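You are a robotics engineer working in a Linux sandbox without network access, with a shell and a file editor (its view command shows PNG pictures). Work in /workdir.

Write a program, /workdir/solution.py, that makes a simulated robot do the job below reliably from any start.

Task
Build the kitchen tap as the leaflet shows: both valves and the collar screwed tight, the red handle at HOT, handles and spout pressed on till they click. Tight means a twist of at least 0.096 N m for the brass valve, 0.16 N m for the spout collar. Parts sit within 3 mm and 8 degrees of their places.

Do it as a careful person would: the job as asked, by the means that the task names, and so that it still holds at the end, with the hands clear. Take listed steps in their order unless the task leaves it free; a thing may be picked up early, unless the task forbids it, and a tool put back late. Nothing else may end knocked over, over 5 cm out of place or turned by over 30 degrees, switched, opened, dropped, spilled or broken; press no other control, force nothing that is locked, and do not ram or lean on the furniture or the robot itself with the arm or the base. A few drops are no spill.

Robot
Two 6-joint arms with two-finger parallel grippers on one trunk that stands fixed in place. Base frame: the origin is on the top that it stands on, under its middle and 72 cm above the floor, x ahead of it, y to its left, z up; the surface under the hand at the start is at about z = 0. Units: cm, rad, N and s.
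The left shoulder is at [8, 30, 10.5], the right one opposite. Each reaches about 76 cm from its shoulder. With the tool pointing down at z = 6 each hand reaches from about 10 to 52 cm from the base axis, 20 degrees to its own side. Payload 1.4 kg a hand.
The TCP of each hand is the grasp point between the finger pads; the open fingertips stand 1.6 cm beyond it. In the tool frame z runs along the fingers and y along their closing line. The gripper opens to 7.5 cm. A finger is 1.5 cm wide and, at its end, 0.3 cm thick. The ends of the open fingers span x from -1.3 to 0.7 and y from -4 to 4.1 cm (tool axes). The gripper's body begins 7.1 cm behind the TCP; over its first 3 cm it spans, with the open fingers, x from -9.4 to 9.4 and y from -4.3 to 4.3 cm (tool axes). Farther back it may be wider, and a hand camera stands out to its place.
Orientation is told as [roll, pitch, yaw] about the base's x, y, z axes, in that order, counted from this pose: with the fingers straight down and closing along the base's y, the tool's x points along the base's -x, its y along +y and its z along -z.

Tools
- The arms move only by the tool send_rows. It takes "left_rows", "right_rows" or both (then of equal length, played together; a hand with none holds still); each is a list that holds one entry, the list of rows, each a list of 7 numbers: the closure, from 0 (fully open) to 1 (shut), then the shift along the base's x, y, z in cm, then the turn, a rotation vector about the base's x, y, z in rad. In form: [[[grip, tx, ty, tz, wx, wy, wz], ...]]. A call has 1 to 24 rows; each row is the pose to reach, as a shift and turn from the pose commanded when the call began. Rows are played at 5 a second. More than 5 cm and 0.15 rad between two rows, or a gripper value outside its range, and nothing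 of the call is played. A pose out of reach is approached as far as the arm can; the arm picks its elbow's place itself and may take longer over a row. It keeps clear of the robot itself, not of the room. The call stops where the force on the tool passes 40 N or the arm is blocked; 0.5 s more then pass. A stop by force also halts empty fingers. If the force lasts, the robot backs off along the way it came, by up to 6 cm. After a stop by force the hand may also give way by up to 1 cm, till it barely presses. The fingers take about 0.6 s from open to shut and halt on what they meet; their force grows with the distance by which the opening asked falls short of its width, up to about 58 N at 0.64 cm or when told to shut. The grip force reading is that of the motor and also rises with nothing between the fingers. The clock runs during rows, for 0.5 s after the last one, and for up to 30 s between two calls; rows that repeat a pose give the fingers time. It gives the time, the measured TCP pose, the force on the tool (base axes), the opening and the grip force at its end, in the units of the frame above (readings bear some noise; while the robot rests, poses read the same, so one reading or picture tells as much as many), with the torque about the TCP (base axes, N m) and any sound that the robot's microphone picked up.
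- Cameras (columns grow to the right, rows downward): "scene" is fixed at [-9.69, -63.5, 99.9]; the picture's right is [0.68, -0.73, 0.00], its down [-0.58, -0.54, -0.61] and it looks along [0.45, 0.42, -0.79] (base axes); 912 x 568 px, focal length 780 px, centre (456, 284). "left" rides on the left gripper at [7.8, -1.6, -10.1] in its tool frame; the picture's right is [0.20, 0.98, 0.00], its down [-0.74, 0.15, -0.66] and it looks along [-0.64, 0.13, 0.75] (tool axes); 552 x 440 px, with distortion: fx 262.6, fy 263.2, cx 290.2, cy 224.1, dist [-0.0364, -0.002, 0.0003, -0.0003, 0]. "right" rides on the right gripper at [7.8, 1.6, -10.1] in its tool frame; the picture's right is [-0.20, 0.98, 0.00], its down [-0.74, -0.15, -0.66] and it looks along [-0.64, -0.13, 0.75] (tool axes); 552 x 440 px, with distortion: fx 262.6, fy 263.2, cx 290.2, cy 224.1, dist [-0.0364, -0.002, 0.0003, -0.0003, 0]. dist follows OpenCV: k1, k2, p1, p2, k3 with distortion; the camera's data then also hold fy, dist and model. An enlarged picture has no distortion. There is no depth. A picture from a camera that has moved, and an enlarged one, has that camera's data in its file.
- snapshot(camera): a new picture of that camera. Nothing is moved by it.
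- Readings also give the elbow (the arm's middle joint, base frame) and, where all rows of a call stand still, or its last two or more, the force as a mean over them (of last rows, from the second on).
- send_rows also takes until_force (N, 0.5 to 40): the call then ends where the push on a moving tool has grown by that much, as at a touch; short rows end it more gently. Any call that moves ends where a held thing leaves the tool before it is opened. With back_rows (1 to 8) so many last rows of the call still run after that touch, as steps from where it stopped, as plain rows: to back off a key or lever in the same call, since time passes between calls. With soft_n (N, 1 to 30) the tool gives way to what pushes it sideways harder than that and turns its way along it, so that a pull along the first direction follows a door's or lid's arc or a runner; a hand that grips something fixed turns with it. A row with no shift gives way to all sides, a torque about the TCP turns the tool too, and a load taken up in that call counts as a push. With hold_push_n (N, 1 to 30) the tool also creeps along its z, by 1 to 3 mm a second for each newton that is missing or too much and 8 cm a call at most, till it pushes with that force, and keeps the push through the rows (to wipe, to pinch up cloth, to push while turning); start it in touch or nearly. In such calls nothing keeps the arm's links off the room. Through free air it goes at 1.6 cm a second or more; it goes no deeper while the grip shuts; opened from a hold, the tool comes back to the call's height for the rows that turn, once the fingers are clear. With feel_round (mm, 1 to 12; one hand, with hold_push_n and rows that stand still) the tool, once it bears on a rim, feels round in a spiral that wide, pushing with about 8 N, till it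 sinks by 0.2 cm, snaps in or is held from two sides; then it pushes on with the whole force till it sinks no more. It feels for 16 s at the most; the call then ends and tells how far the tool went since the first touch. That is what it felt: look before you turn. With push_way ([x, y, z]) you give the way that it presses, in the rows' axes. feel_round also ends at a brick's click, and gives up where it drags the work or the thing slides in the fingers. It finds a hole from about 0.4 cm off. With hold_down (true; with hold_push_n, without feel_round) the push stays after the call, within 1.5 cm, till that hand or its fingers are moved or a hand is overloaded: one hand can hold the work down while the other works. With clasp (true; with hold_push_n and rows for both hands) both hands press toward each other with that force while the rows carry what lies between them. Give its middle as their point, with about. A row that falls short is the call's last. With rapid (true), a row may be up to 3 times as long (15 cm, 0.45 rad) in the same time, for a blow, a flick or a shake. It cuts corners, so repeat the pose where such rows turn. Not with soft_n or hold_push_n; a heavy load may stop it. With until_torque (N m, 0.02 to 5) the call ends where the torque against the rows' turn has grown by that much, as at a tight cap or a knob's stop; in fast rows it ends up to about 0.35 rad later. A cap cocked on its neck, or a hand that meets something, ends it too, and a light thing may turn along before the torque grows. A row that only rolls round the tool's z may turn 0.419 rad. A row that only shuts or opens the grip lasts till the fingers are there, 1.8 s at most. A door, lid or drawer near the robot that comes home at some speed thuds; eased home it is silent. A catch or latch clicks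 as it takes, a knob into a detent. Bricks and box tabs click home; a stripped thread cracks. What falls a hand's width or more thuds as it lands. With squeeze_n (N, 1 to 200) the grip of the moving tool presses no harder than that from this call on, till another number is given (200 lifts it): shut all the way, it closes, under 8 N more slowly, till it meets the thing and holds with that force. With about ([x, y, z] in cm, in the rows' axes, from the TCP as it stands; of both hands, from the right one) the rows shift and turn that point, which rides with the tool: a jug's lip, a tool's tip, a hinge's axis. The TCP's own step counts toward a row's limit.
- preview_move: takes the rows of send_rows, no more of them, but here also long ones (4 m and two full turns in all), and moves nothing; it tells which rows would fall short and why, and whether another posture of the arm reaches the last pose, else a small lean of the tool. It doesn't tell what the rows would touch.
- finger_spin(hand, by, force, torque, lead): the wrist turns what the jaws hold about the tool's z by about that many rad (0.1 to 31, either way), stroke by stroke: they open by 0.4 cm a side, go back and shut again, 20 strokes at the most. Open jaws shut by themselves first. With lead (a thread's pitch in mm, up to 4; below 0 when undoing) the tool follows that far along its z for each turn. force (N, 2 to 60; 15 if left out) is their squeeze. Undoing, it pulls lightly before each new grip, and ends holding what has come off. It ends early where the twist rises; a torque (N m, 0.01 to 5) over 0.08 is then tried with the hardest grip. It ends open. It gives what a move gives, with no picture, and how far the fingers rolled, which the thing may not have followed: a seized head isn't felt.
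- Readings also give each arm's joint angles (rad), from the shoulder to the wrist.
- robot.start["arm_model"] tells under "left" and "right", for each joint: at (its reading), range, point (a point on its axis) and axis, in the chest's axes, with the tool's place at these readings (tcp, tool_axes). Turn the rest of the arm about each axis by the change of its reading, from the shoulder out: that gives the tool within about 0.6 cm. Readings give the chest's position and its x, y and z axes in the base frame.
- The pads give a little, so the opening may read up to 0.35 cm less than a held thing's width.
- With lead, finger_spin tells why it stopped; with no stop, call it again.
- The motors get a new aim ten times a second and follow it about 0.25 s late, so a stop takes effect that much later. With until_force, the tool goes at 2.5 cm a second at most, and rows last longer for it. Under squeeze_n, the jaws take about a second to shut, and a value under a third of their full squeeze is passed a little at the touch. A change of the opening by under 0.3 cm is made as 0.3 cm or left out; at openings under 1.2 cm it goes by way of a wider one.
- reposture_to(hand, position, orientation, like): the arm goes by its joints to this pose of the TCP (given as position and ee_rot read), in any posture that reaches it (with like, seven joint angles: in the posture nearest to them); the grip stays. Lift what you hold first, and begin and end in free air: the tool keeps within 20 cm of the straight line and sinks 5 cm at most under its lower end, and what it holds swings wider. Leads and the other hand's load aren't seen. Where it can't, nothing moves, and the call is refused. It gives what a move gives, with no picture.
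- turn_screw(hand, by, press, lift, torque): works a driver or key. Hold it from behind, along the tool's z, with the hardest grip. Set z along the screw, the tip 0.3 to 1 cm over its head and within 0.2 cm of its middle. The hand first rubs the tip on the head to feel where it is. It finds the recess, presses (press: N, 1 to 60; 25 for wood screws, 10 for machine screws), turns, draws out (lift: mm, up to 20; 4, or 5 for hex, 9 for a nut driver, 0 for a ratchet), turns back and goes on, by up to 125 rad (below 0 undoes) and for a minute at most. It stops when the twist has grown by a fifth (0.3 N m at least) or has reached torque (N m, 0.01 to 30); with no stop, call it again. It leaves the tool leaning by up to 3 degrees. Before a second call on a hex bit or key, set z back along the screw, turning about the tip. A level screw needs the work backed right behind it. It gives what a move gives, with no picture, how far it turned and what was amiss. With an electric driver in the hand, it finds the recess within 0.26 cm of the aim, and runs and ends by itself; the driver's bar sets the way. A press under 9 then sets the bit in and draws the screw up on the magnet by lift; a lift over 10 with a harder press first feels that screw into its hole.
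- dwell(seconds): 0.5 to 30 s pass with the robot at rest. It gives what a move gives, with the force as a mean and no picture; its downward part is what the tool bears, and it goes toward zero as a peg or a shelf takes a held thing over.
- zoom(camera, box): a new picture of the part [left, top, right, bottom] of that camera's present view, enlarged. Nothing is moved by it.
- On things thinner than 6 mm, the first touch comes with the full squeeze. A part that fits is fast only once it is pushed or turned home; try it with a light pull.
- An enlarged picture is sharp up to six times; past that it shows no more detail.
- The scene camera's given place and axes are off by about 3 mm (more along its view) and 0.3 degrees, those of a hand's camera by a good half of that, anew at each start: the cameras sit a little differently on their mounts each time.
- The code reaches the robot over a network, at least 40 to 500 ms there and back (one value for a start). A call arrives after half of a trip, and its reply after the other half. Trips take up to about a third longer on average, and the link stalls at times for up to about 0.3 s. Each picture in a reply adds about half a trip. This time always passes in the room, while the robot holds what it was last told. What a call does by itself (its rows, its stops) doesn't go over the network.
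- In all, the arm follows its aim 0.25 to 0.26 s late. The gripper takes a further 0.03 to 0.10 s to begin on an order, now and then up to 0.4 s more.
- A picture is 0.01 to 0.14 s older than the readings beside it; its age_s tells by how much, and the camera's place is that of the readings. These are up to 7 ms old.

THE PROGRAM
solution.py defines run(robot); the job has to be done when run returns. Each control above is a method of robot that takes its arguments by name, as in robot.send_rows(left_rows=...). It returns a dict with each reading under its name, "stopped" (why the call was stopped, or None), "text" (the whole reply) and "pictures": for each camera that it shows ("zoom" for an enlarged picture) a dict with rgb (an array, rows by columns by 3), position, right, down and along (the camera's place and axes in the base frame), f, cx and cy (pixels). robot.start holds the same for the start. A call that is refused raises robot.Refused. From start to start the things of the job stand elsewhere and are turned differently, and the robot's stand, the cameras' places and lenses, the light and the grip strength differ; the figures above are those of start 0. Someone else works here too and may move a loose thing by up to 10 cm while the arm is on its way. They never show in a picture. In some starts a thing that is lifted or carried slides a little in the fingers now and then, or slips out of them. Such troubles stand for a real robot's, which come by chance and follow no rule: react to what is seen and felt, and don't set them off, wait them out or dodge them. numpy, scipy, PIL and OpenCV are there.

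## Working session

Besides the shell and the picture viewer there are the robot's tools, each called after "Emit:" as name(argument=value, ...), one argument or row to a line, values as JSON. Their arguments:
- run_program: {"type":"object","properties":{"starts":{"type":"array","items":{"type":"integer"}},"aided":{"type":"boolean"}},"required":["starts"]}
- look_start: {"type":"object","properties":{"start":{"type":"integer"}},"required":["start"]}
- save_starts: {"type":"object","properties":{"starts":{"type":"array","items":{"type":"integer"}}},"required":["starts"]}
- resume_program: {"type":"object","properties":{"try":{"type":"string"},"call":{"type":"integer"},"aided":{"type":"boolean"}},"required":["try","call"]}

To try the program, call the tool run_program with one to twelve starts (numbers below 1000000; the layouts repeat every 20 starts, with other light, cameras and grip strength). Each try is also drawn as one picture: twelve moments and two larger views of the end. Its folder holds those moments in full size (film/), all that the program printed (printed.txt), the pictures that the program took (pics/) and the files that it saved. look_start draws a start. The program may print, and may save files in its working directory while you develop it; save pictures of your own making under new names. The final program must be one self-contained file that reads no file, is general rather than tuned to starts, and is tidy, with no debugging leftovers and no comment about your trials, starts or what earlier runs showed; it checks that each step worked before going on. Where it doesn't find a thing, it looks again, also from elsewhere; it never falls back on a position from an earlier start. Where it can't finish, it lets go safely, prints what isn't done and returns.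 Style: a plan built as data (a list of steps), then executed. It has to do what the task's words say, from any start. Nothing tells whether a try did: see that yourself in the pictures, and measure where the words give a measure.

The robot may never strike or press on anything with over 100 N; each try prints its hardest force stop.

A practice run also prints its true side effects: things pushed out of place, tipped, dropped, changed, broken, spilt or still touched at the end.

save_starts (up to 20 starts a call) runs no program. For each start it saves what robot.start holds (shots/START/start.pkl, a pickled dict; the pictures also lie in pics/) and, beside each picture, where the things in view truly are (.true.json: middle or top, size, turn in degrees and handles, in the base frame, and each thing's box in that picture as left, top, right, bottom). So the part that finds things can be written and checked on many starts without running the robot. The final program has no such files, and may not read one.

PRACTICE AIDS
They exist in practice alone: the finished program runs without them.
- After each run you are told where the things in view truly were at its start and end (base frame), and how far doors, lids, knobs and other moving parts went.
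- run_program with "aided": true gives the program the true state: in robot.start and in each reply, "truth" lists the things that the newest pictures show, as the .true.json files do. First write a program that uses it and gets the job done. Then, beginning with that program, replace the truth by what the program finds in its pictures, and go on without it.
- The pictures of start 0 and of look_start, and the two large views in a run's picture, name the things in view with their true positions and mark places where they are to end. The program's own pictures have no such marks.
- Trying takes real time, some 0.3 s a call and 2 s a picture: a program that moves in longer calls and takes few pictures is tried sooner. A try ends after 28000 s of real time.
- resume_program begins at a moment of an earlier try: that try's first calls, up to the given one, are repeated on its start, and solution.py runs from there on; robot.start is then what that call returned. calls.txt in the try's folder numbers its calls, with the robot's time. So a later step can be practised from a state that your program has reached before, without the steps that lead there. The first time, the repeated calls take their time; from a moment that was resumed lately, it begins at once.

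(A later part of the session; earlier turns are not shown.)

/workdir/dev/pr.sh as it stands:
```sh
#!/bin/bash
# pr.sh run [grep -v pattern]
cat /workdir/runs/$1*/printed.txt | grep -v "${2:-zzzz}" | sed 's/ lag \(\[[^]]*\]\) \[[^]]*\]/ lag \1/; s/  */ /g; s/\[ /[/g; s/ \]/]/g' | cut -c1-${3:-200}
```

```bash
cd /workdir; dev/pr.sh 019 "zzz" 210 | head -16
```

```text
 fit#0 [808] spout 0.41 d=[-0.37 1.04 0.85] rot=[-0.07 -2.13 4.09]
[809] est foot [22.09 -19.82 3.4] mid [33.27 -25.49 3.4] z [1. 0.07 0.] yaw 90.1 true [([33.3, -27.0, 3.4], -127.0, 90)] tcp [29.58 -20.7 7.43] yaw -0.0 lag [-0.11 0.08 -0.3] F [1. -0.2 0.7] T [0.06 0.05 0.02] 
 fit#1 [811] spout 0.38 d=[0.08 0.06 -0.03] rot=[0.06 -0.96 2.34]
[812] est foot [22.19 -19.96 3.4] mid [33.59 -25.16 3.4] z [0.99 0.11 0.] yaw 93.5 true [([33.3, -27.0, 3.4], -127.0, 90)] tcp [28.89 -19.36 5.98] yaw 3.6 lag [-0.01 -0. -0.01] F [1.7 -0.3 -0.3] T [0.03 0.03 0.
 fit#2 [815] spout 0.56 d=[0.06 -0.51 -0.14] rot=[-0.22 1.99 -5.97]
[816] est foot [22.22 -19.95 3.4] mid [33.02 -26.32 3.4] z [1. 0.01 0.] yaw 81.9 true [([33.3, -27.0, 3.4], -127.0, 90)] tcp [28.95 -19.34 4.73] yaw 6.3 lag [-0.06 -0.01 -0.12] F [0.9 0. 0.] T [0.01 0.05 -0.05]
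[819] grip est foot [22.25 -19.93 3.37] mid [33.03 -26.33 3.37] z [1. 0. 0.] yaw 140.1 true [([33.4, -26.8, 3.5], -108.0, 90)] tcp [29.06 -19.98 4.05] yaw 0.6 lag [-0.1 -0.01 -0.14] F [0.4 0.9 1.1] T [-0.01 -0.
 fit#3 [821] spout 0.65 d=[0.04 0.03 0.05] rot=[0.06 0.17 0.34]
[821] lifted est foot [21.93 -20.03 5.75] mid [32.74 -26.37 5.42] z [1. 0.01 -0.03] yaw -82.0 true [([33.0, -26.9, 5.4], -152.0, 92)] tcp [28.72 -20.08 6.15] yaw 0.3 lag [0.24 0.09 0.76] F [0.6 -0.3 -3.7] T [0.
[823] over est foot [35.9 -4.21 12.57] mid [36.36 -10.38 23.48] z [0.04 0.03 1.] yaw 90.6 true [([35.9, -10.8, 25.2], 1.0, 4)] tcp [35.52 -4.16 19.36] yaw 10.6 lag [0.35 0.04 1.01] F [0.4 0.5 -0.8] T [0.06 0.05
== mark 15 at call 823
 fit#4 [826] tap 0.60 d=[-0.03 0.05 0.11] rot=[-0.1 -0.28 0.01]
 fit#5 [827] tap 0.59 d=[-0.02 0.04 0.02] rot=[0.06 0.05 0.12]
 fit#6 [828] tap 0.64 d=[0.86 0.33 -1.62] rot=[-0.39 -0.33 -0.41]
 fit#7 [827] spout 0.69 d=[0.1 0. -0.03] rot=[-0.15 1.82 -0.04]
[828] est foot [34.95 -4.67 14.17] mid [35.84 -10.87 25.03] z [0.07 0.02 1.] yaw 90.8 true [([35.9, -10.8, 25.1], 1.0, 4)] tcp [34.66 -4.65 20.98] yaw 10.9 lag [0.42 0.1 1.02] F [0.4 0.5 -0.8] T [0.06 0.05 0.03
```

```bash
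cd /workdir && ls -la . src dev tmp | head -100 && cat mk.sh && cat src/10_geometry.py
```

```text
.:
total 116
drwxr-xr-x 10 agent agent  4096 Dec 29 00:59 .
drwxr-xr-x 22 root  root   4096 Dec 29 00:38 ..
drwxr-xr-x  2 agent agent  4096 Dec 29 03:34 __pycache__
-rw-r--r--  1 agent agent  2904 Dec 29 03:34 body.py
drwxr-xr-x  2 agent agent  4096 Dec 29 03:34 dev
-rwxr-xr-x  1 agent agent   493 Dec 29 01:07 mk.sh
drwxr-xr-x  2 agent agent  4096 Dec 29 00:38 pics
drwxr-xr-x 23 agent agent  4096 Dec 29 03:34 runs
drwxr-xr-x 22 agent agent  4096 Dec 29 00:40 shots
-rw-r--r--  1 agent agent 69106 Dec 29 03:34 solution.py
drwxr-xr-x  2 agent agent  4096 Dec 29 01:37 src
drwxr-xr-x  3 agent agent  4096 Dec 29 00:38 start0
drwxr-xr-x  2 agent agent  4096 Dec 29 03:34 tmp

dev:
total 72
drwxr-xr-x  2 agent agent 4096 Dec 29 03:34 .
drwxr-xr-x 10 agent agent 4096 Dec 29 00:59 ..
-rw-r--r--  1 agent agent 2215 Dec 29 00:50 ba.py
-rw-r--r--  1 agent agent 2774 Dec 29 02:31 ba2.py
-rw-r--r--  1 agent agent 1376 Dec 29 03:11 body_seq.py
-rw-r--r--  1 agent agent 7213 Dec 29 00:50 fit0.py
-rw-r--r--  1 agent agent 4721 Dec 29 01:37 hooks.py
-rw-r--r--  1 agent agent 1928 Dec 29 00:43 kin.py
-rw-r--r--  1 agent agent  683 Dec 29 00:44 mont.py
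-rw-r--r--  1 agent agent 2125 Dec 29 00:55 parts0.py
-rw-r--r--  1 agent agent 1372 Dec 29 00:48 plot.py
-rwxr-xr-x  1 agent agent  200 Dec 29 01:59 pr.sh
-rw-r--r--  1 agent agent 1316 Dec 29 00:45 rect.py
-rw-r--r--  1 agent agent 2162 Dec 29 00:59 show.py
-rw-r--r--  1 agent agent 2748 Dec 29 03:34 spout.py
-rw-r--r--  1 agent agent 1424 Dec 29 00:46 xl.py

src:
total 68
drwxr-xr-x  2 agent agent  4096 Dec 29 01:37 .
drwxr-xr-x 10 agent agent  4096 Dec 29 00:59 ..
-rw-r--r--  1 agent agent  5092 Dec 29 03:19 10_geometry.py
-rw-r--r--  1 agent agent  8657 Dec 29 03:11 20_shapes.py
-rw-r--r--  1 agent agent  9663 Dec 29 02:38 30_vision.py
-rw-r--r--  1 agent agent  7416 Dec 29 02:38 40_hand.py
-rw-r--r--  1 agent agent 17832 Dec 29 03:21 50_job.py

tmp:
total 24024
drwxr-xr-x  2 agent agent    4096 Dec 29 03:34 .
drwxr-xr-x 10 agent agent    4096 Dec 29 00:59 ..
-rw-r--r--  1 agent agent  760861 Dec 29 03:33 a.png
-rw-r--r--  1 agent agent     573 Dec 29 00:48 an1.py
-rw-r--r--  1 agent agent     879 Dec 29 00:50 an2.py
-rw-r--r--  1 agent agent    1433 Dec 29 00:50 an3.py
-rw-r--r--  1 agent agent     715 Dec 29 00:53 an4.py
-rw-r--r--  1 agent agent    1509 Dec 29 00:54 an5.py
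-rw-r--r--  1 agent agent    1412 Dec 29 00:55 an6.py
-rw-r--r--  1 agent agent    2111 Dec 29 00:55 an7.py
-rw-r--r--  1 agent agent    2079 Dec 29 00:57 an8.py
-rw-r--r--  1 agent agent 2269851 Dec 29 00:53 b.png
-rw-r--r--  1 agent agent    7291 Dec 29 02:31 ba.pkl
-rw-r--r--  1 agent agent    7533 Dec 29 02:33 ba2.pkl
-rw-r--r--  1 agent agent    7782 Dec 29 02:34 ba3.pkl
-rw-r--r--  1 agent agent     752 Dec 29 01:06 j.py
-rw-r--r--  1 agent agent 2885564 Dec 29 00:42 leaf.png
-rw-r--r--  1 agent agent     746 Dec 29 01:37 p.py
-rw-r--r--  1 agent agent 2404405 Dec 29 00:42 parts.png
-rw-r--r--  1 agent agent    3038 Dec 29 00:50 res.pkl
-rw-r--r--  1 agent agent   12821 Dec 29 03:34 resume.py
-rw-r--r--  1 agent agent 3108618 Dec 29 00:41 sc0.png
-rw-r--r--  1 agent agent 3313280 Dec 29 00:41 sc12.png
-rw-r--r--  1 agent agent 3206678 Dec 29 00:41 sc16.png
-rw-r--r--  1 agent agent 3172897 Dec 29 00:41 sc4.png
-rw-r--r--  1 agent agent 3320939 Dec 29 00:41 sc8.png
-rw-r--r--  1 agent agent    2815 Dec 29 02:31 t.py
-rw-r--r--  1 agent agent     705 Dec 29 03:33 t10.py
-rw-r--r--  1 agent agent    2439 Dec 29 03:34 t11.py
-rw-r--r--  1 agent agent     767 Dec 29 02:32 t2.py
-rw-r--r--  1 agent agent     572 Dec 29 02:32 t3.py
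-rw-r--r--  1 agent agent    3013 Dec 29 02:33 t4.py
-rw-r--r--  1 agent agent    2069 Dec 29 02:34 t5.py
-rw-r--r--  1 agent agent    2390 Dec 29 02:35 t6.py
-rw-r--r--  1 agent agent     722 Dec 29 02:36 t7.py
-rw-r--r--  1 agent agent    1091 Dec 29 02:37 t8.py
-rw-r--r--  1 agent agent    1592 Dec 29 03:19 t9.py
-rw-r--r--  1 agent agent     827 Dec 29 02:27 v.py
#!/bin/bash
# mk.sh [run mark]
cd /workdir
python3 - "$@" <<'P' > tmp/resume.py
import sys,glob,pickle,base64
if len(sys.argv)>1:
    d=sorted(glob.glob(f'runs/{sys.argv[1]}*'))[-1]; c,b=pickle.load(open(d+'/dbg.pkl','rb'))['marks'][sys.argv[2]]
    print('RESUME =',(sys.argv[2],c,base64.b64encode(b).decode())); print('resume',d,'call',c,file=sys.stderr)
else: print('RESUME = None')
P
cat src/*.py tmp/resume.py dev/hooks.py body.py > solution.py; python3 -m py_compile solution.py && date
"""Builds the kitchen tap of the leaflet with two soft arms and their hand cameras.

The arms' readings are millimetres and degrees off, so every fine move is made against what the
hand camera sees: outline models of the tap body and of its parts are fitted to its pictures.
Lengths are in cm, angles in rad unless a name says otherwise. A pose is a 4 x 4 matrix.
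"""
from dataclasses import dataclass, field

import cv2
import numpy as np
from numpy.linalg import inv, norm
from scipy.spatial.transform import Rotation


class Trouble(Exception):
    """Something did not go as it should."""


# ---------------------------------------------------------------- geometry

UP = np.array([0.0, 0.0, 1.0])
TOOL_DOWN = np.diag([-1.0, 1.0, -1.0])
DEG = np.pi / 180


def rot(vector):
    return cv2.Rodrigues(np.asarray(vector, float))[0]


def rotvec(matrix):
    return Rotation.from_matrix(matrix[:3, :3]).as_rotvec()


def frame(axes=np.eye(3), place=(0, 0, 0)):
    pose = np.eye(4)
    pose[:3, :3], pose[:3, 3] = axes, place
    return pose


def carry(pose, points):
    return np.asarray(points, float) @ pose[:3, :3].T + pose[:3, 3]


def unit(v):
    v = np.asarray(v, float)
    return v / (norm(v, axis=-1, keepdims=True) + 1e-12)


def shifted(pose, shift):
    return frame(pose[:3, :3], pose[:3, 3] + shift)


def raised(pose, height):
    return shifted(pose, height * UP)


def turned(pose, vector, centre):
    turn = rot(vector)
    return frame(turn, centre - turn @ centre) @ pose


def upright(x, y, z, yaw=0.0):
    return frame(rot(yaw * UP), (x, y, z))


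def yaw_of(pose):
    """The heading of a pose, taken from its y axis (for a hand: its closing line)."""
    return np.arctan2(-pose[0, 1], pose[1, 1])


def lean_of(pose):
    return np.arccos(np.clip(pose[2, 2], -1, 1))


def swing(a, b):
    """The shortest turn that takes direction a to direction b, as a rotation vector."""
    axis = np.cross(unit(a), unit(b))
    return unit(axis) * np.arctan2(norm(axis), unit(a) @ unit(b))


def wrap(angle, period=2 * np.pi):
    return (angle + period / 2) % period - period / 2


def between(a, b, share):
    turn = rot(share * rotvec(b[:3, :3] @ a[:3, :3].T))
    return frame(turn @ a[:3, :3], a[:3, 3] + share * (b[:3, 3] - a[:3, 3]))


def tool_axes(yaw, tilt):
    """Fingers down, then leaning forward by tilt, the whole turned to yaw."""
    return rot(yaw * UP) @ rot([0, -tilt, 0]) @ TOOL_DOWN


def clean(axes):
    u, _, vt = np.linalg.svd(axes)
    return u @ vt


class Arm:
    """Kinematics of one arm."""

    STIFFNESS = np.array([80, 80, 80, 40, 10, 10]) * 100.0  # of the joints, N cm / rad

    def __init__(self, model, chest):
        used = [i for i, axis in enumerate(model["axis"]) if norm(axis) > 0.5]
        self.rest = np.array(model["at"])[used]
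        self.limits = np.array(model["range"])[used]
        self.points = carry(chest, np.array(model["point"])[used])
        self.axes = unit(np.array(model["axis"])[used]) @ chest[:3, :3].T
        self.tool = chest @ frame(clean(np.array(model["tool_axes"]).T), model["tcp"])
        self.base = self.points[0, :2]

    def forward(self, joints):
        """The tool's pose and the Jacobian (shift above turn)."""
        link = np.eye(4)
        points, axes = [], []
        for point, axis, angle in zip(self.points, self.axes, joints - self.rest):
            points.append(carry(link, point))
            axes.append(link[:3, :3] @ axis)
            link = link @ turned(np.eye(4), axis * angle, point)
        pose = link @ self.tool
        return pose, np.hstack([np.cross(axes, pose[:3, 3] - points), axes]).T

    def inverse(self, pose):
        """Joint angles for a pose, limits aside, or None."""
        joints = self.rest.copy()
        joints[0] += self.axes[0, 2] * self.bearing(pose[:3, 3])
        for _ in range(40):
            now, jacobian = self.forward(joints)
            error = np.r_[pose[:3, 3] - now[:3, 3], rotvec(pose[:3, :3] @ now[:3, :3].T)]
            if norm(error[:3]) < 1e-4 and norm(error[3:]) < 1e-5:
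                return joints
            step = np.linalg.lstsq(jacobian, error, rcond=1e-6)[0]
            joints += step * min(1.0, 0.4 / np.abs(step).max())
        return None

    def margin(self, pose):
        """How far the joints stay from their ends at this pose; below zero it is out of reach."""
        joints = self.inverse(pose)
        if joints is None:
            return -1.0
        room = np.minimum(joints - self.limits[:, 0], self.limits[:, 1] - joints)
        room[2] = min(room[2], joints[2] - 0.45)  # keep the elbow from straightening
        return room.min()

    def pushing(self, pose, force):
        """What to command so that the soft joints bear this force with the tool at this pose."""
        joints = self.inverse(pose)
        if joints is None:
            raise Trouble("the place is out of reach")
        return self.forward(joints + force @ self.forward(joints)[1][:3] / self.STIFFNESS)[0]

    def bearing(self, point):
        return np.arctan2(point[1] - self.base[1], point[0] - self.base[0])
```

```bash
cd /workdir && cat src/20_shapes.py src/30_vision.py
```

```text
# ---------------------------------------------------------------- shapes of the kit
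# Every shape stands on its origin with its axis along z. The tap body's origin lies on the bench
# under its middle socket, with y towards HOT and the labels on the -x side.

BOARD = 1.2  # top of the kit board
SLAB, DECK, SHOULDER, BOSS, NIPPLE = 5.06, 7.2, 9.4, 9.6, 10.8  # heights on the tap body
SOCKETS = {"HOT": 8.5, "COLD": -8.5, "middle": 0.0}  # along the body's y
HEX_FLATS = 1.7
OPEN = 7.5  # widest opening of the fingers
TIP = 1.6  # the fingertips stand this far beyond the TCP


@dataclass
class Shape:
    """Edges to fit to pictures, and upright tubes (x, y, r in, r out, z0, z1) that block sight."""
    edges: list
    solids: list
    middle: tuple

    def joined(self, other, pose):
        """This shape with another one standing on it."""
        def moved(edge):
            def points(eye, step):
                at, ways = edge(carry(inv(pose), eye), step)
                return carry(pose, at), ways @ pose[:3, :3].T
            return points
        x0, y0, z = pose[:3, 3]
        solids = [(x + x0, y + y0, inner, outer, z0 + z, z1 + z) for x, y, inner, outer, z0, z1 in other.solids]
        return Shape(self.edges + [moved(edge) for edge in other.edges], self.solids + solids, self.middle)

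    def gap(self, points):
        """The least distance of the points (own frame) from the shape."""
        x, y, _, outer, z0, z1 = np.array(self.solids, float).T[:, :, None]
        aside = np.hypot(points[:, 0] - x, points[:, 1] - y) - outer
        beyond = np.maximum(z0 - points[:, 2], points[:, 2] - z1)
        return (np.hypot(aside.clip(0), beyond.clip(0)) + np.maximum(aside, beyond).clip(max=0)).min()


def circle(z, r, side="all", x=0.0, y=0.0):
    def points(eye, step):
        angles = np.arange(0, 2 * np.pi, min(step / r, 0.3))
        out = np.c_[np.cos(angles), np.sin(angles), 0 * angles]
        at = np.array([x, y, z]) + r * out
        near = ((eye - at) * out).sum(1) > 0
        keep = {"all": near | True, "near": near, "far": ~near}[side]
        return at[keep], np.cross(UP, out)[keep]
    return points


def line(a, b, hidden_from=None):
    a, b = np.array(a, float), np.array(b, float)

    def points(eye, step):
        n = max(2, int(norm(b - a) / step))
        if hidden_from is not None and (eye - a) @ hidden_from > 0:
            n = 0
        shares = (np.arange(n) + 0.5) / max(n, 1)
        return a + shares[:, None] * (b - a), np.tile(unit(b - a), (n, 1))
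    return points


def tube(path, r):
    """The two outlines of a round tube along a path."""
    path = np.array(path, float)
    run = np.r_[0, np.cumsum(norm(np.diff(path, axis=0), axis=1))]

    def along(s):
        return np.stack([np.interp(s, run, path[:, k]) for k in range(3)], 1)

    def points(eye, step):
        n = max(2, int(run[-1] / step))
        s = (np.arange(n) + 0.5) / n * run[-1]
        at, way = along(s), unit(along(s + 0.3) - along(s - 0.3))
        sight = eye - at
        sight -= way * (sight * way).sum(1, keepdims=True)
        keep = norm(sight, axis=1) > 1.5 * r
        at, way, sight = at[keep], way[keep], sight[keep]
        front = (r / norm(sight, axis=1))[:, None]
        side = np.sqrt(1 - front ** 2) * np.cross(way, unit(sight))
        at = at + r * front * unit(sight)
        return np.vstack([at + r * side, at - r * side]), np.vstack([way, way])
    return points


def wall(r, z0, z1, y=0.0):
    return tube([(0, y, z0), (0, y, z1)], r)


def tap_shape():
    edges = [line((5.07, -12.5, 5.12), (5.07, 12.5, 5.12), hidden_from=(1, 0, 0)),
             circle(NIPPLE + 0.02, 1.255, "near"), circle(NIPPLE - 0.075, 1.16, "far"), circle(NIPPLE - 0.065, 1.485, "far"),
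             circle(SHOULDER + 0.015, 1.2, "far"), wall(1.495, SHOULDER + 0.2, NIPPLE - 0.1),
             circle(SHOULDER + 0.02, 1.845, "near"), circle(SHOULDER - 0.02, 1.905, "far"), wall(1.895, DECK + 0.1, SHOULDER - 0.1)]
    solids = [(0, 0, 1.25, 1.85, DECK, SHOULDER), (0, 0, 1.33, 1.42, SHOULDER, NIPPLE)]
    solids += [(0, y, 0, 2.7, SLAB, DECK - 0.05) for y in np.linspace(-8.5, 8.5, 13)]
    solids += [(x, y, 0, 2.0, BOARD, SLAB - 0.1) for x in (-4, -0.5, 3) for y in np.linspace(-10.5, 10.5, 9)]
    for s in (1, -1):
        y = s * SOCKETS["HOT"]
        label = [(x, s * along, SLAB) for x, along in ((-4.95, 6.525), (-3.455, 6.525), (-3.455, 10.52), (-4.95, 10.52))]
        edges += [line(a, b) for a, b in zip(label, label[1:] + label[:1])]
        edges += [circle(BOSS, 1.975, y=y), circle(BOSS, 1.105, y=y), circle(BOSS - 0.135, 1.0, y=y),
                  wall(1.995, DECK + 0.1, BOSS - 0.3, y=y), circle(DECK + 0.03, 0.74, y=s * 4.71),
                  line((-5.5, s * 12.475, SLAB - 0.02), (5, s * 12.475, SLAB - 0.02), hidden_from=(0, s, 0))]
        solids.append((0, y, 1.12, 1.96, DECK, BOSS))
    return Shape(edges, solids, (0, 0, 8))


def valve_shape():
    edges = [circle(2.4, 1.2), circle(2.2, 1.2, "near"), wall(0.395, 3.7, 5.4),
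             circle(5.4, 0.395), circle(3.6, 0.395, "near")]
    corners = [(0.98 * np.cos(a), 0.98 * np.sin(a)) for a in np.arange(7) * np.pi / 3]
    for a, b in zip(corners, corners[1:]):
        edges += [line((*a, 3.6), (*b, 3.6)), line((*a, 2.4), (*b, 2.4)), line((*a, 2.4), (*a, 3.6))]
    solids = [(0, 0, 0, 0.9, 0, 2.2), (0, 0, 0, 1.2, 2.2, 2.4), (0, 0, 0, HEX_FLATS / 2, 2.4, 3.6),
              (0, 0, 0, 0.395, 3.6, 5.4)]
    return Shape(edges, solids, (0, 0, 3.2))


def ring_shape(r, height, face_out, face_in, bore):
    edges = [circle(height, face_out), circle(0.02, r, "near"), wall(r, 0.1, height - 0.1),
             circle(height, face_in), circle(height - face_in + bore, bore)]
    return Shape(edges, [(0, 0, face_in, face_out - 0.02, 0, height)], (0, 0, height * 0.7))


def limiter_shape():
    edges = [circle(1.2, 1.005), circle(1.1, 1.1, "near"), circle(0.1, 1.1, "near"), wall(1.1, 0.1, 1.1)]
    return Shape(edges, [(0, 0, 0, 0.97, 0, 1.2)], (0, 0, 0.8))


def bush_shape():
    edges = [circle(2.8, 1.13), circle(2.8, 0.943, "near"), circle(2.77, 0.915, "far"),
             circle(0.07, 1.143, "near"), wall(1.143, 0.1, 2.7)]
    return Shape(edges, [(0, 0, 0.95, 1.09, 0, 2.8)], (0, 0, 2.0))


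def handle_shape():
    edges = [circle(3.0, 1.8), circle(3.05, 1.09, "far"), circle(3.0, 1.1, "near"),
             circle(2.7, 1.95, "near"), wall(2.03, 0.5, 2.4)]
    return Shape(edges, [(0, 0, 0, 1.75, 0, 3.0), (0, 0, 0, 1.92, 0, 2.65)], (0, 0, 2.2))


SPOUT_BEND = [(6.5 * np.cos(a) - 6.5, 0, 14.0 + 6.5 * np.sin(a)) for a in np.linspace(0, np.pi, 37)]
SPOUT_PATH = [(0, 0, 3.5)] + SPOUT_BEND + [(-13, 0, 13.0)]


def spout_shape():
    edges = [tube(SPOUT_PATH, 1.0), wall(0.89, 0.2, 2.9), circle(0, 0.77), circle(3.0, 1.2, "near"),
             circle(3.4, 1.2, "near"), tube([(-13, 0, 12.9), (-13, 0, 11.8)], 1.1)]
    edges += [circle(z, 0.9, "near") for z in (0.75, 0.95, 1.55, 1.75)]
    solids = [(0, 0, 0, 0.77, 0, 0.15), (0, 0, 0, 0.89, 0.15, 3.0), (0, 0, 0, 1.2, 3.0, 3.4), (0, 0, 0, 0.98, 3.4, 14)]
    solids += [(x, 0, 0, 0.75, z - 0.6, z + 0.6) for x, _, z in SPOUT_BEND[2::2] + [(-13, 0, 12.6)]]
    return Shape(edges, solids, (0, 0, 5))


def finger_shape(width):
    """The outline of the open fingers in the tool's frame, as the hand camera sees it."""
    edges = []
    for s in (1, -1):
        y = s * width / 2
        edges += [line((0.7, y + s * 0.26, 1.5), (0.7, y + s * 0.62, -0.9)),
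                  line((0.7, y + s * 0.68, -1.3), (0.7, y + s * 1.51, -3.5)),
                  line((0.5, y, 1.6), (-0.4, y, 1.6)), line((-0.66, y, 1.4), (-2.34, y, -0.5))]
    return Shape(edges, [], (0, 0, 0))


def gripper_points(width):
    """Points on the outside of the fingers, the gripper's body and its camera, in the tool's frame."""
    points = []
    for z in np.linspace(TIP, -4.6, 9):
        thickness = np.interp(z, (-3.5, -1, TIP), (1.5, 0.65, 0.3))
        back = np.interp(z, (-4.6, -0.5, TIP), (-10, -2.4, -0.6))
        points += [(x, s * (width / 2 + y), z) for x in np.linspace(back, 0.7, 6) for y in (0, thickness) for s in (1, -1)]
    points += [(x, y, z) for x in np.linspace(-9.4, 9.4, 13) for y in np.linspace(-4.3, 4.3, 5) for z in (-7.1, -10, -13)]
    return np.array(points)


TAP = tap_shape()
ARM_FOOT = Shape([], [(0, 0, 0, 6.2, 0, 14)], (0, 0, 7))
SHAPES = {"valve": valve_shape(), "shroud": ring_shape(2.0, 1.8, 1.955, 1.41, 1.26),
          "red handle": handle_shape(), "blue handle": handle_shape(), "limiter": limiter_shape(),
          "bush": bush_shape(),
          "collar": ring_shape(1.9, 2.2, 1.867, 1.105, 0.955), "spout": spout_shape()}


# ---------------------------------------------------------------- fitting shapes to pictures

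def behind_solids(points, eye, solids, slack=0.02):
    """Which points a shape's tubes hide from the eye (all in the shape's frame)."""
    hidden = np.zeros(len(points), bool)
    ray = eye - points
    rise = np.where(np.abs(ray[:, 2]) < 1e-6, 1e-6, ray[:, 2])
    flat = ray[:, :2]
    for x, y, inner, outer, z0, z1 in solids:
        a, b = (z0 + slack - points[:, 2]) / rise, (z1 - slack - points[:, 2]) / rise
        first, last = np.clip(np.minimum(a, b), 0, 1), np.clip(np.maximum(a, b), 0, 1)
        start = points[:, :2] - (x, y)
        nearest = np.clip(-(start * flat).sum(1) / ((flat * flat).sum(1) + 1e-9), first, last)
        far0, far1, near = (norm(start + t[:, None] * flat, axis=1) for t in (first, last, nearest))
        hidden |= (last > first) & (near < outer - slack) & (np.maximum(far0, far1) > inner + slack)
    return hidden


def behind_gripper(points, eye, width):
    """Which points the gripper hides from the eye (all in the tool's frame)."""
    blocks = [[(0, 0, 1, -4.6), (1, 0, 0, 1.6), (0, 1, 0, 8), (0, -1, 0, 8)]]  # a x + b y + c z <= d
    for s in (1, -1):
        blocks.append([(0, -s, 0, 0.06 - width / 2), (1, 0, 0, 0.8), (0, 0, 1, 1.72), (-1, 0, 1.0, 2.35),
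                       (0, s, 0.3, width / 2 + 0.9)])
    hidden = np.zeros(len(points), bool)
    for block in np.array(blocks[0], float), np.array(blocks[1], float), np.array(blocks[2], float):
        room = block[:, 3] - points @ block[:, :3].T
        rate = (eye - points) @ block[:, :3].T
        rate[np.abs(rate) < 1e-9] = 1e-9
        first = np.where(rate < 0, room / rate, 0).max(1).clip(0)
        last = np.where(rate > 0, room / rate, 1).min(1).clip(max=1)
        hidden |= last > first
    return hidden


class View:
    """A picture without distortion, with the poses of its camera and of the hand that bore it."""

    def __init__(self, picture, camera, tool=None, width=None):
        self.rgb = picture["rgb"]
        self.image = cv2.GaussianBlur(self.rgb.astype(np.float32), (0, 0), 0.8)
        self.focal = picture["f"]
        self.centre = np.array([picture["cx"], picture["cy"]]) - 0.5
        self.camera, self.tool, self.width = camera, tool, width
        self.strangers = []  # pose and opening of other grippers in sight
        self.maps = None

    @property
    def eye(self):
        return self.camera[:3, 3]

    def correct(self, change):
        self.camera, self.tool = change @ self.camera, change @ self.tool

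    def pixels(self, points):
        seen = (points - self.eye) @ self.camera[:3, :3]
        return self.centre + self.focal * seen[..., :2] / np.maximum(seen[..., 2:], 0.01)

    def inside(self, pixels):
        return ((pixels > 3) & (pixels < np.array(self.rgb.shape[1::-1]) - 4)).all(-1)

    def shows(self, points, others=()):
        """Which points lie in the picture and are hidden neither by the gripper nor by other things."""
        free = self.inside(self.pixels(points))
        for tool, width in self.strangers + [(self.tool, self.width)] * (self.width is not None):
            back = inv(tool)
            free &= ~behind_gripper(carry(back, points), carry(back, self.eye), width)
        for shape, pose in others:
            back = inv(pose)
            free &= ~behind_solids(carry(back, points), carry(back, self.eye), shape.solids, -0.03)
        return free

    def outline(self, shape, pose, others=(), spacing=5):
        """The shape's visible edge points (its own frame), their pixels and the normals there."""
        eye = carry(inv(pose), self.eye)
        step = spacing * norm(eye - shape.middle) / self.focal
        points, ways = (np.vstack(part) for part in zip(*(edge(eye, step) for edge in shape.edges)))
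        keep = ~behind_solids(points, eye, shape.solids) & self.shows(carry(pose, points), others)
        points, ways = points[keep], ways[keep]
        pixels = self.pixels(carry(pose, points))
        along = unit(self.pixels(carry(pose, points + 0.01 * ways)) - pixels)
        return points, pixels, along[:, ::-1] * (-1, 1)

    def edges_across(self, pixels, normals, reach):
        """Offsets and strengths of the picture's edges on short lines across the outline."""
        offsets = np.arange(-reach - 2, reach + 3.0)
        lines = pixels[:, None] + offsets[None, :, None] * normals[:, None]
        profile = 0
        for aside in (-2, 0, 2):
            grid = (lines + aside * (normals[:, ::-1] * (1, -1))[:, None]).astype(np.float32)
            profile = profile + cv2.remap(self.image, grid, None, cv2.INTER_LINEAR,
                                          borderMode=cv2.BORDER_REPLICATE) / 3
        slope = norm(profile[:, 2:] - profile[:, :-2], axis=2) / 2
        before, here, after = slope[:, :-2], slope[:, 1:-1], slope[:, 2:]
        peak = (here > before) & (here >= after)
        nudge = 0.5 * (before - after) / np.minimum(before - 2 * here + after, -1e-6)
        return offsets[2:-2] + np.where(peak, nudge, 0), np.where(peak, here ** 2 / (here ** 2 + 25), 0)

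    def edge_maps(self):
        """Eight maps that tell where the picture has an edge with a given normal."""
        if self.maps is None:
            gx, gy = cv2.Sobel(self.image, -1, 1, 0) / 8, cv2.Sobel(self.image, -1, 0, 1) / 8
            xx, xy, yy = (gx * gx).sum(2), (gx * gy).sum(2), (gy * gy).sum(2)
            self.maps = []
            for angle in np.arange(8) * np.pi / 8:
                c, s = np.cos(angle), np.sin(angle)
                across = c * c * xx + 2 * c * s * xy + s * s * yy
                strength = np.maximum(across - 3 * (xx + yy - across), 0).astype(np.float32)
                self.maps.append(cv2.GaussianBlur(strength / (strength + 25), (0, 0), self.focal / 330 + 0.3))
            self.maps = np.array(self.maps)
        return self.maps


def direction_bins(normals):
    return np.round(np.arctan2(normals[:, 1], normals[:, 0]) / (np.pi / 8)).astype(int) % 8


def slide(view, shape, pose, others, reach, count):
    """The likeliest poses that sliding the outline across the picture by up to reach gives."""
    points, pixels, normals = view.outline(shape, pose, others)
    if len(points) < 12:
        return []
    depth = (carry(pose, points.mean(0)) - view.eye) @ view.camera[:3, 2]
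    span = int(min(reach * view.focal / depth, 120)) + 1
    maps = np.pad(view.edge_maps(), ((0, 0), (span, span), (span, span)))
    votes = np.zeros((2 * span + 1, 2 * span + 1), np.float32)
    for (x, y), k in zip(np.round(pixels).astype(int), direction_bins(normals)):
        votes += maps[k, y:y + 2 * span + 1, x:x + 2 * span + 1]
    peaks = np.argwhere(votes == cv2.dilate(votes, np.ones((7, 7))))
    peaks = peaks[np.argsort(-votes[tuple(peaks.T)])][:count]
    return [shifted(pose, view.camera[:3, :2] @ (peak[::-1] - span) * depth / view.focal) for peak in peaks]


def refine(views, shape, pose, prior, others=(), widths=(5, 3.5, 2.5, 1.8, 1.3, 1.0, 0.8)):
    """Draws the outline onto the pictures' edges. Gives the pose and the share of it that has an edge."""
    guess, pivot, turn_spread, shift_spread = prior
    stiffness = np.diag(np.r_[np.ones(3) * turn_spread, np.ones(3) * shift_spread] ** -2.0)
    support = np.zeros(1)
    for width in widths:
        lines = []
        for view in views:
            points, pixels, normals = view.outline(shape, pose, others)
            if len(points):
                lines.append((view, points, pixels, normals, *view.edges_across(pixels, normals, int(3 * width) + 3)))
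        if sum(len(item[1]) for item in lines) < 12:
            return pose, 0.0
        for _ in range(5):
            change = pose @ inv(guess)
            centre = carry(change, pivot)
            matrix = stiffness.copy()
            pull = -stiffness @ np.r_[rotvec(change), centre - pivot]
            support = []
            for view, points, pixels, normals, offsets, strengths in lines:
                world = carry(pose, points)
                seen = (world - view.eye) @ view.camera[:3, :3]
                miss = offsets - ((view.pixels(world) - pixels) * normals).sum(1, keepdims=True)
                weights = strengths * np.exp(-0.5 * (miss / width) ** 2)
                total = weights.sum(1)
                miss = (weights * miss).sum(1) / (total + 1e-9)
                trust = total / (total + 0.15) / (2 * width) ** 2
                slope = np.c_[normals, -(normals * seen[:, :2]).sum(1) / seen[:, 2]] * view.focal / seen[:, 2:]
                slope = slope @ view.camera[:3, :3].T
                rows = np.c_[np.cross(world - centre, slope), slope]
                matrix += rows.T @ (rows * trust[:, None])
                pull += rows.T @ (trust * miss)
                support.append(np.minimum(total, 1))
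            step = np.linalg.solve(matrix, pull)
            pose = shifted(turned(pose, step[:3], centre), step[3:])
    return pose, float(np.concatenate(support).mean())


def fit(views, shape, guess, turn_spread, shift_spread, pivot=None, others=(), starts=None):
    """The pose near a guess at which a shape best fits the pictures, and its score (0 to 1)."""
    pivot = carry(guess, shape.middle) if pivot is None else pivot
    prior = guess, pivot, turn_spread, shift_spread
    reach = 2.5 * np.hypot(np.max(shift_spread), np.min(turn_spread) * norm(carry(guess, shape.middle) - pivot))
    tries = []
    for start in starts or [guess]:
        tries += [start] + slide(views[0], shape, start, others, reach, 2)
    return max((refine(views, shape, start, prior, others) for start in tries), key=lambda found: found[1])
```

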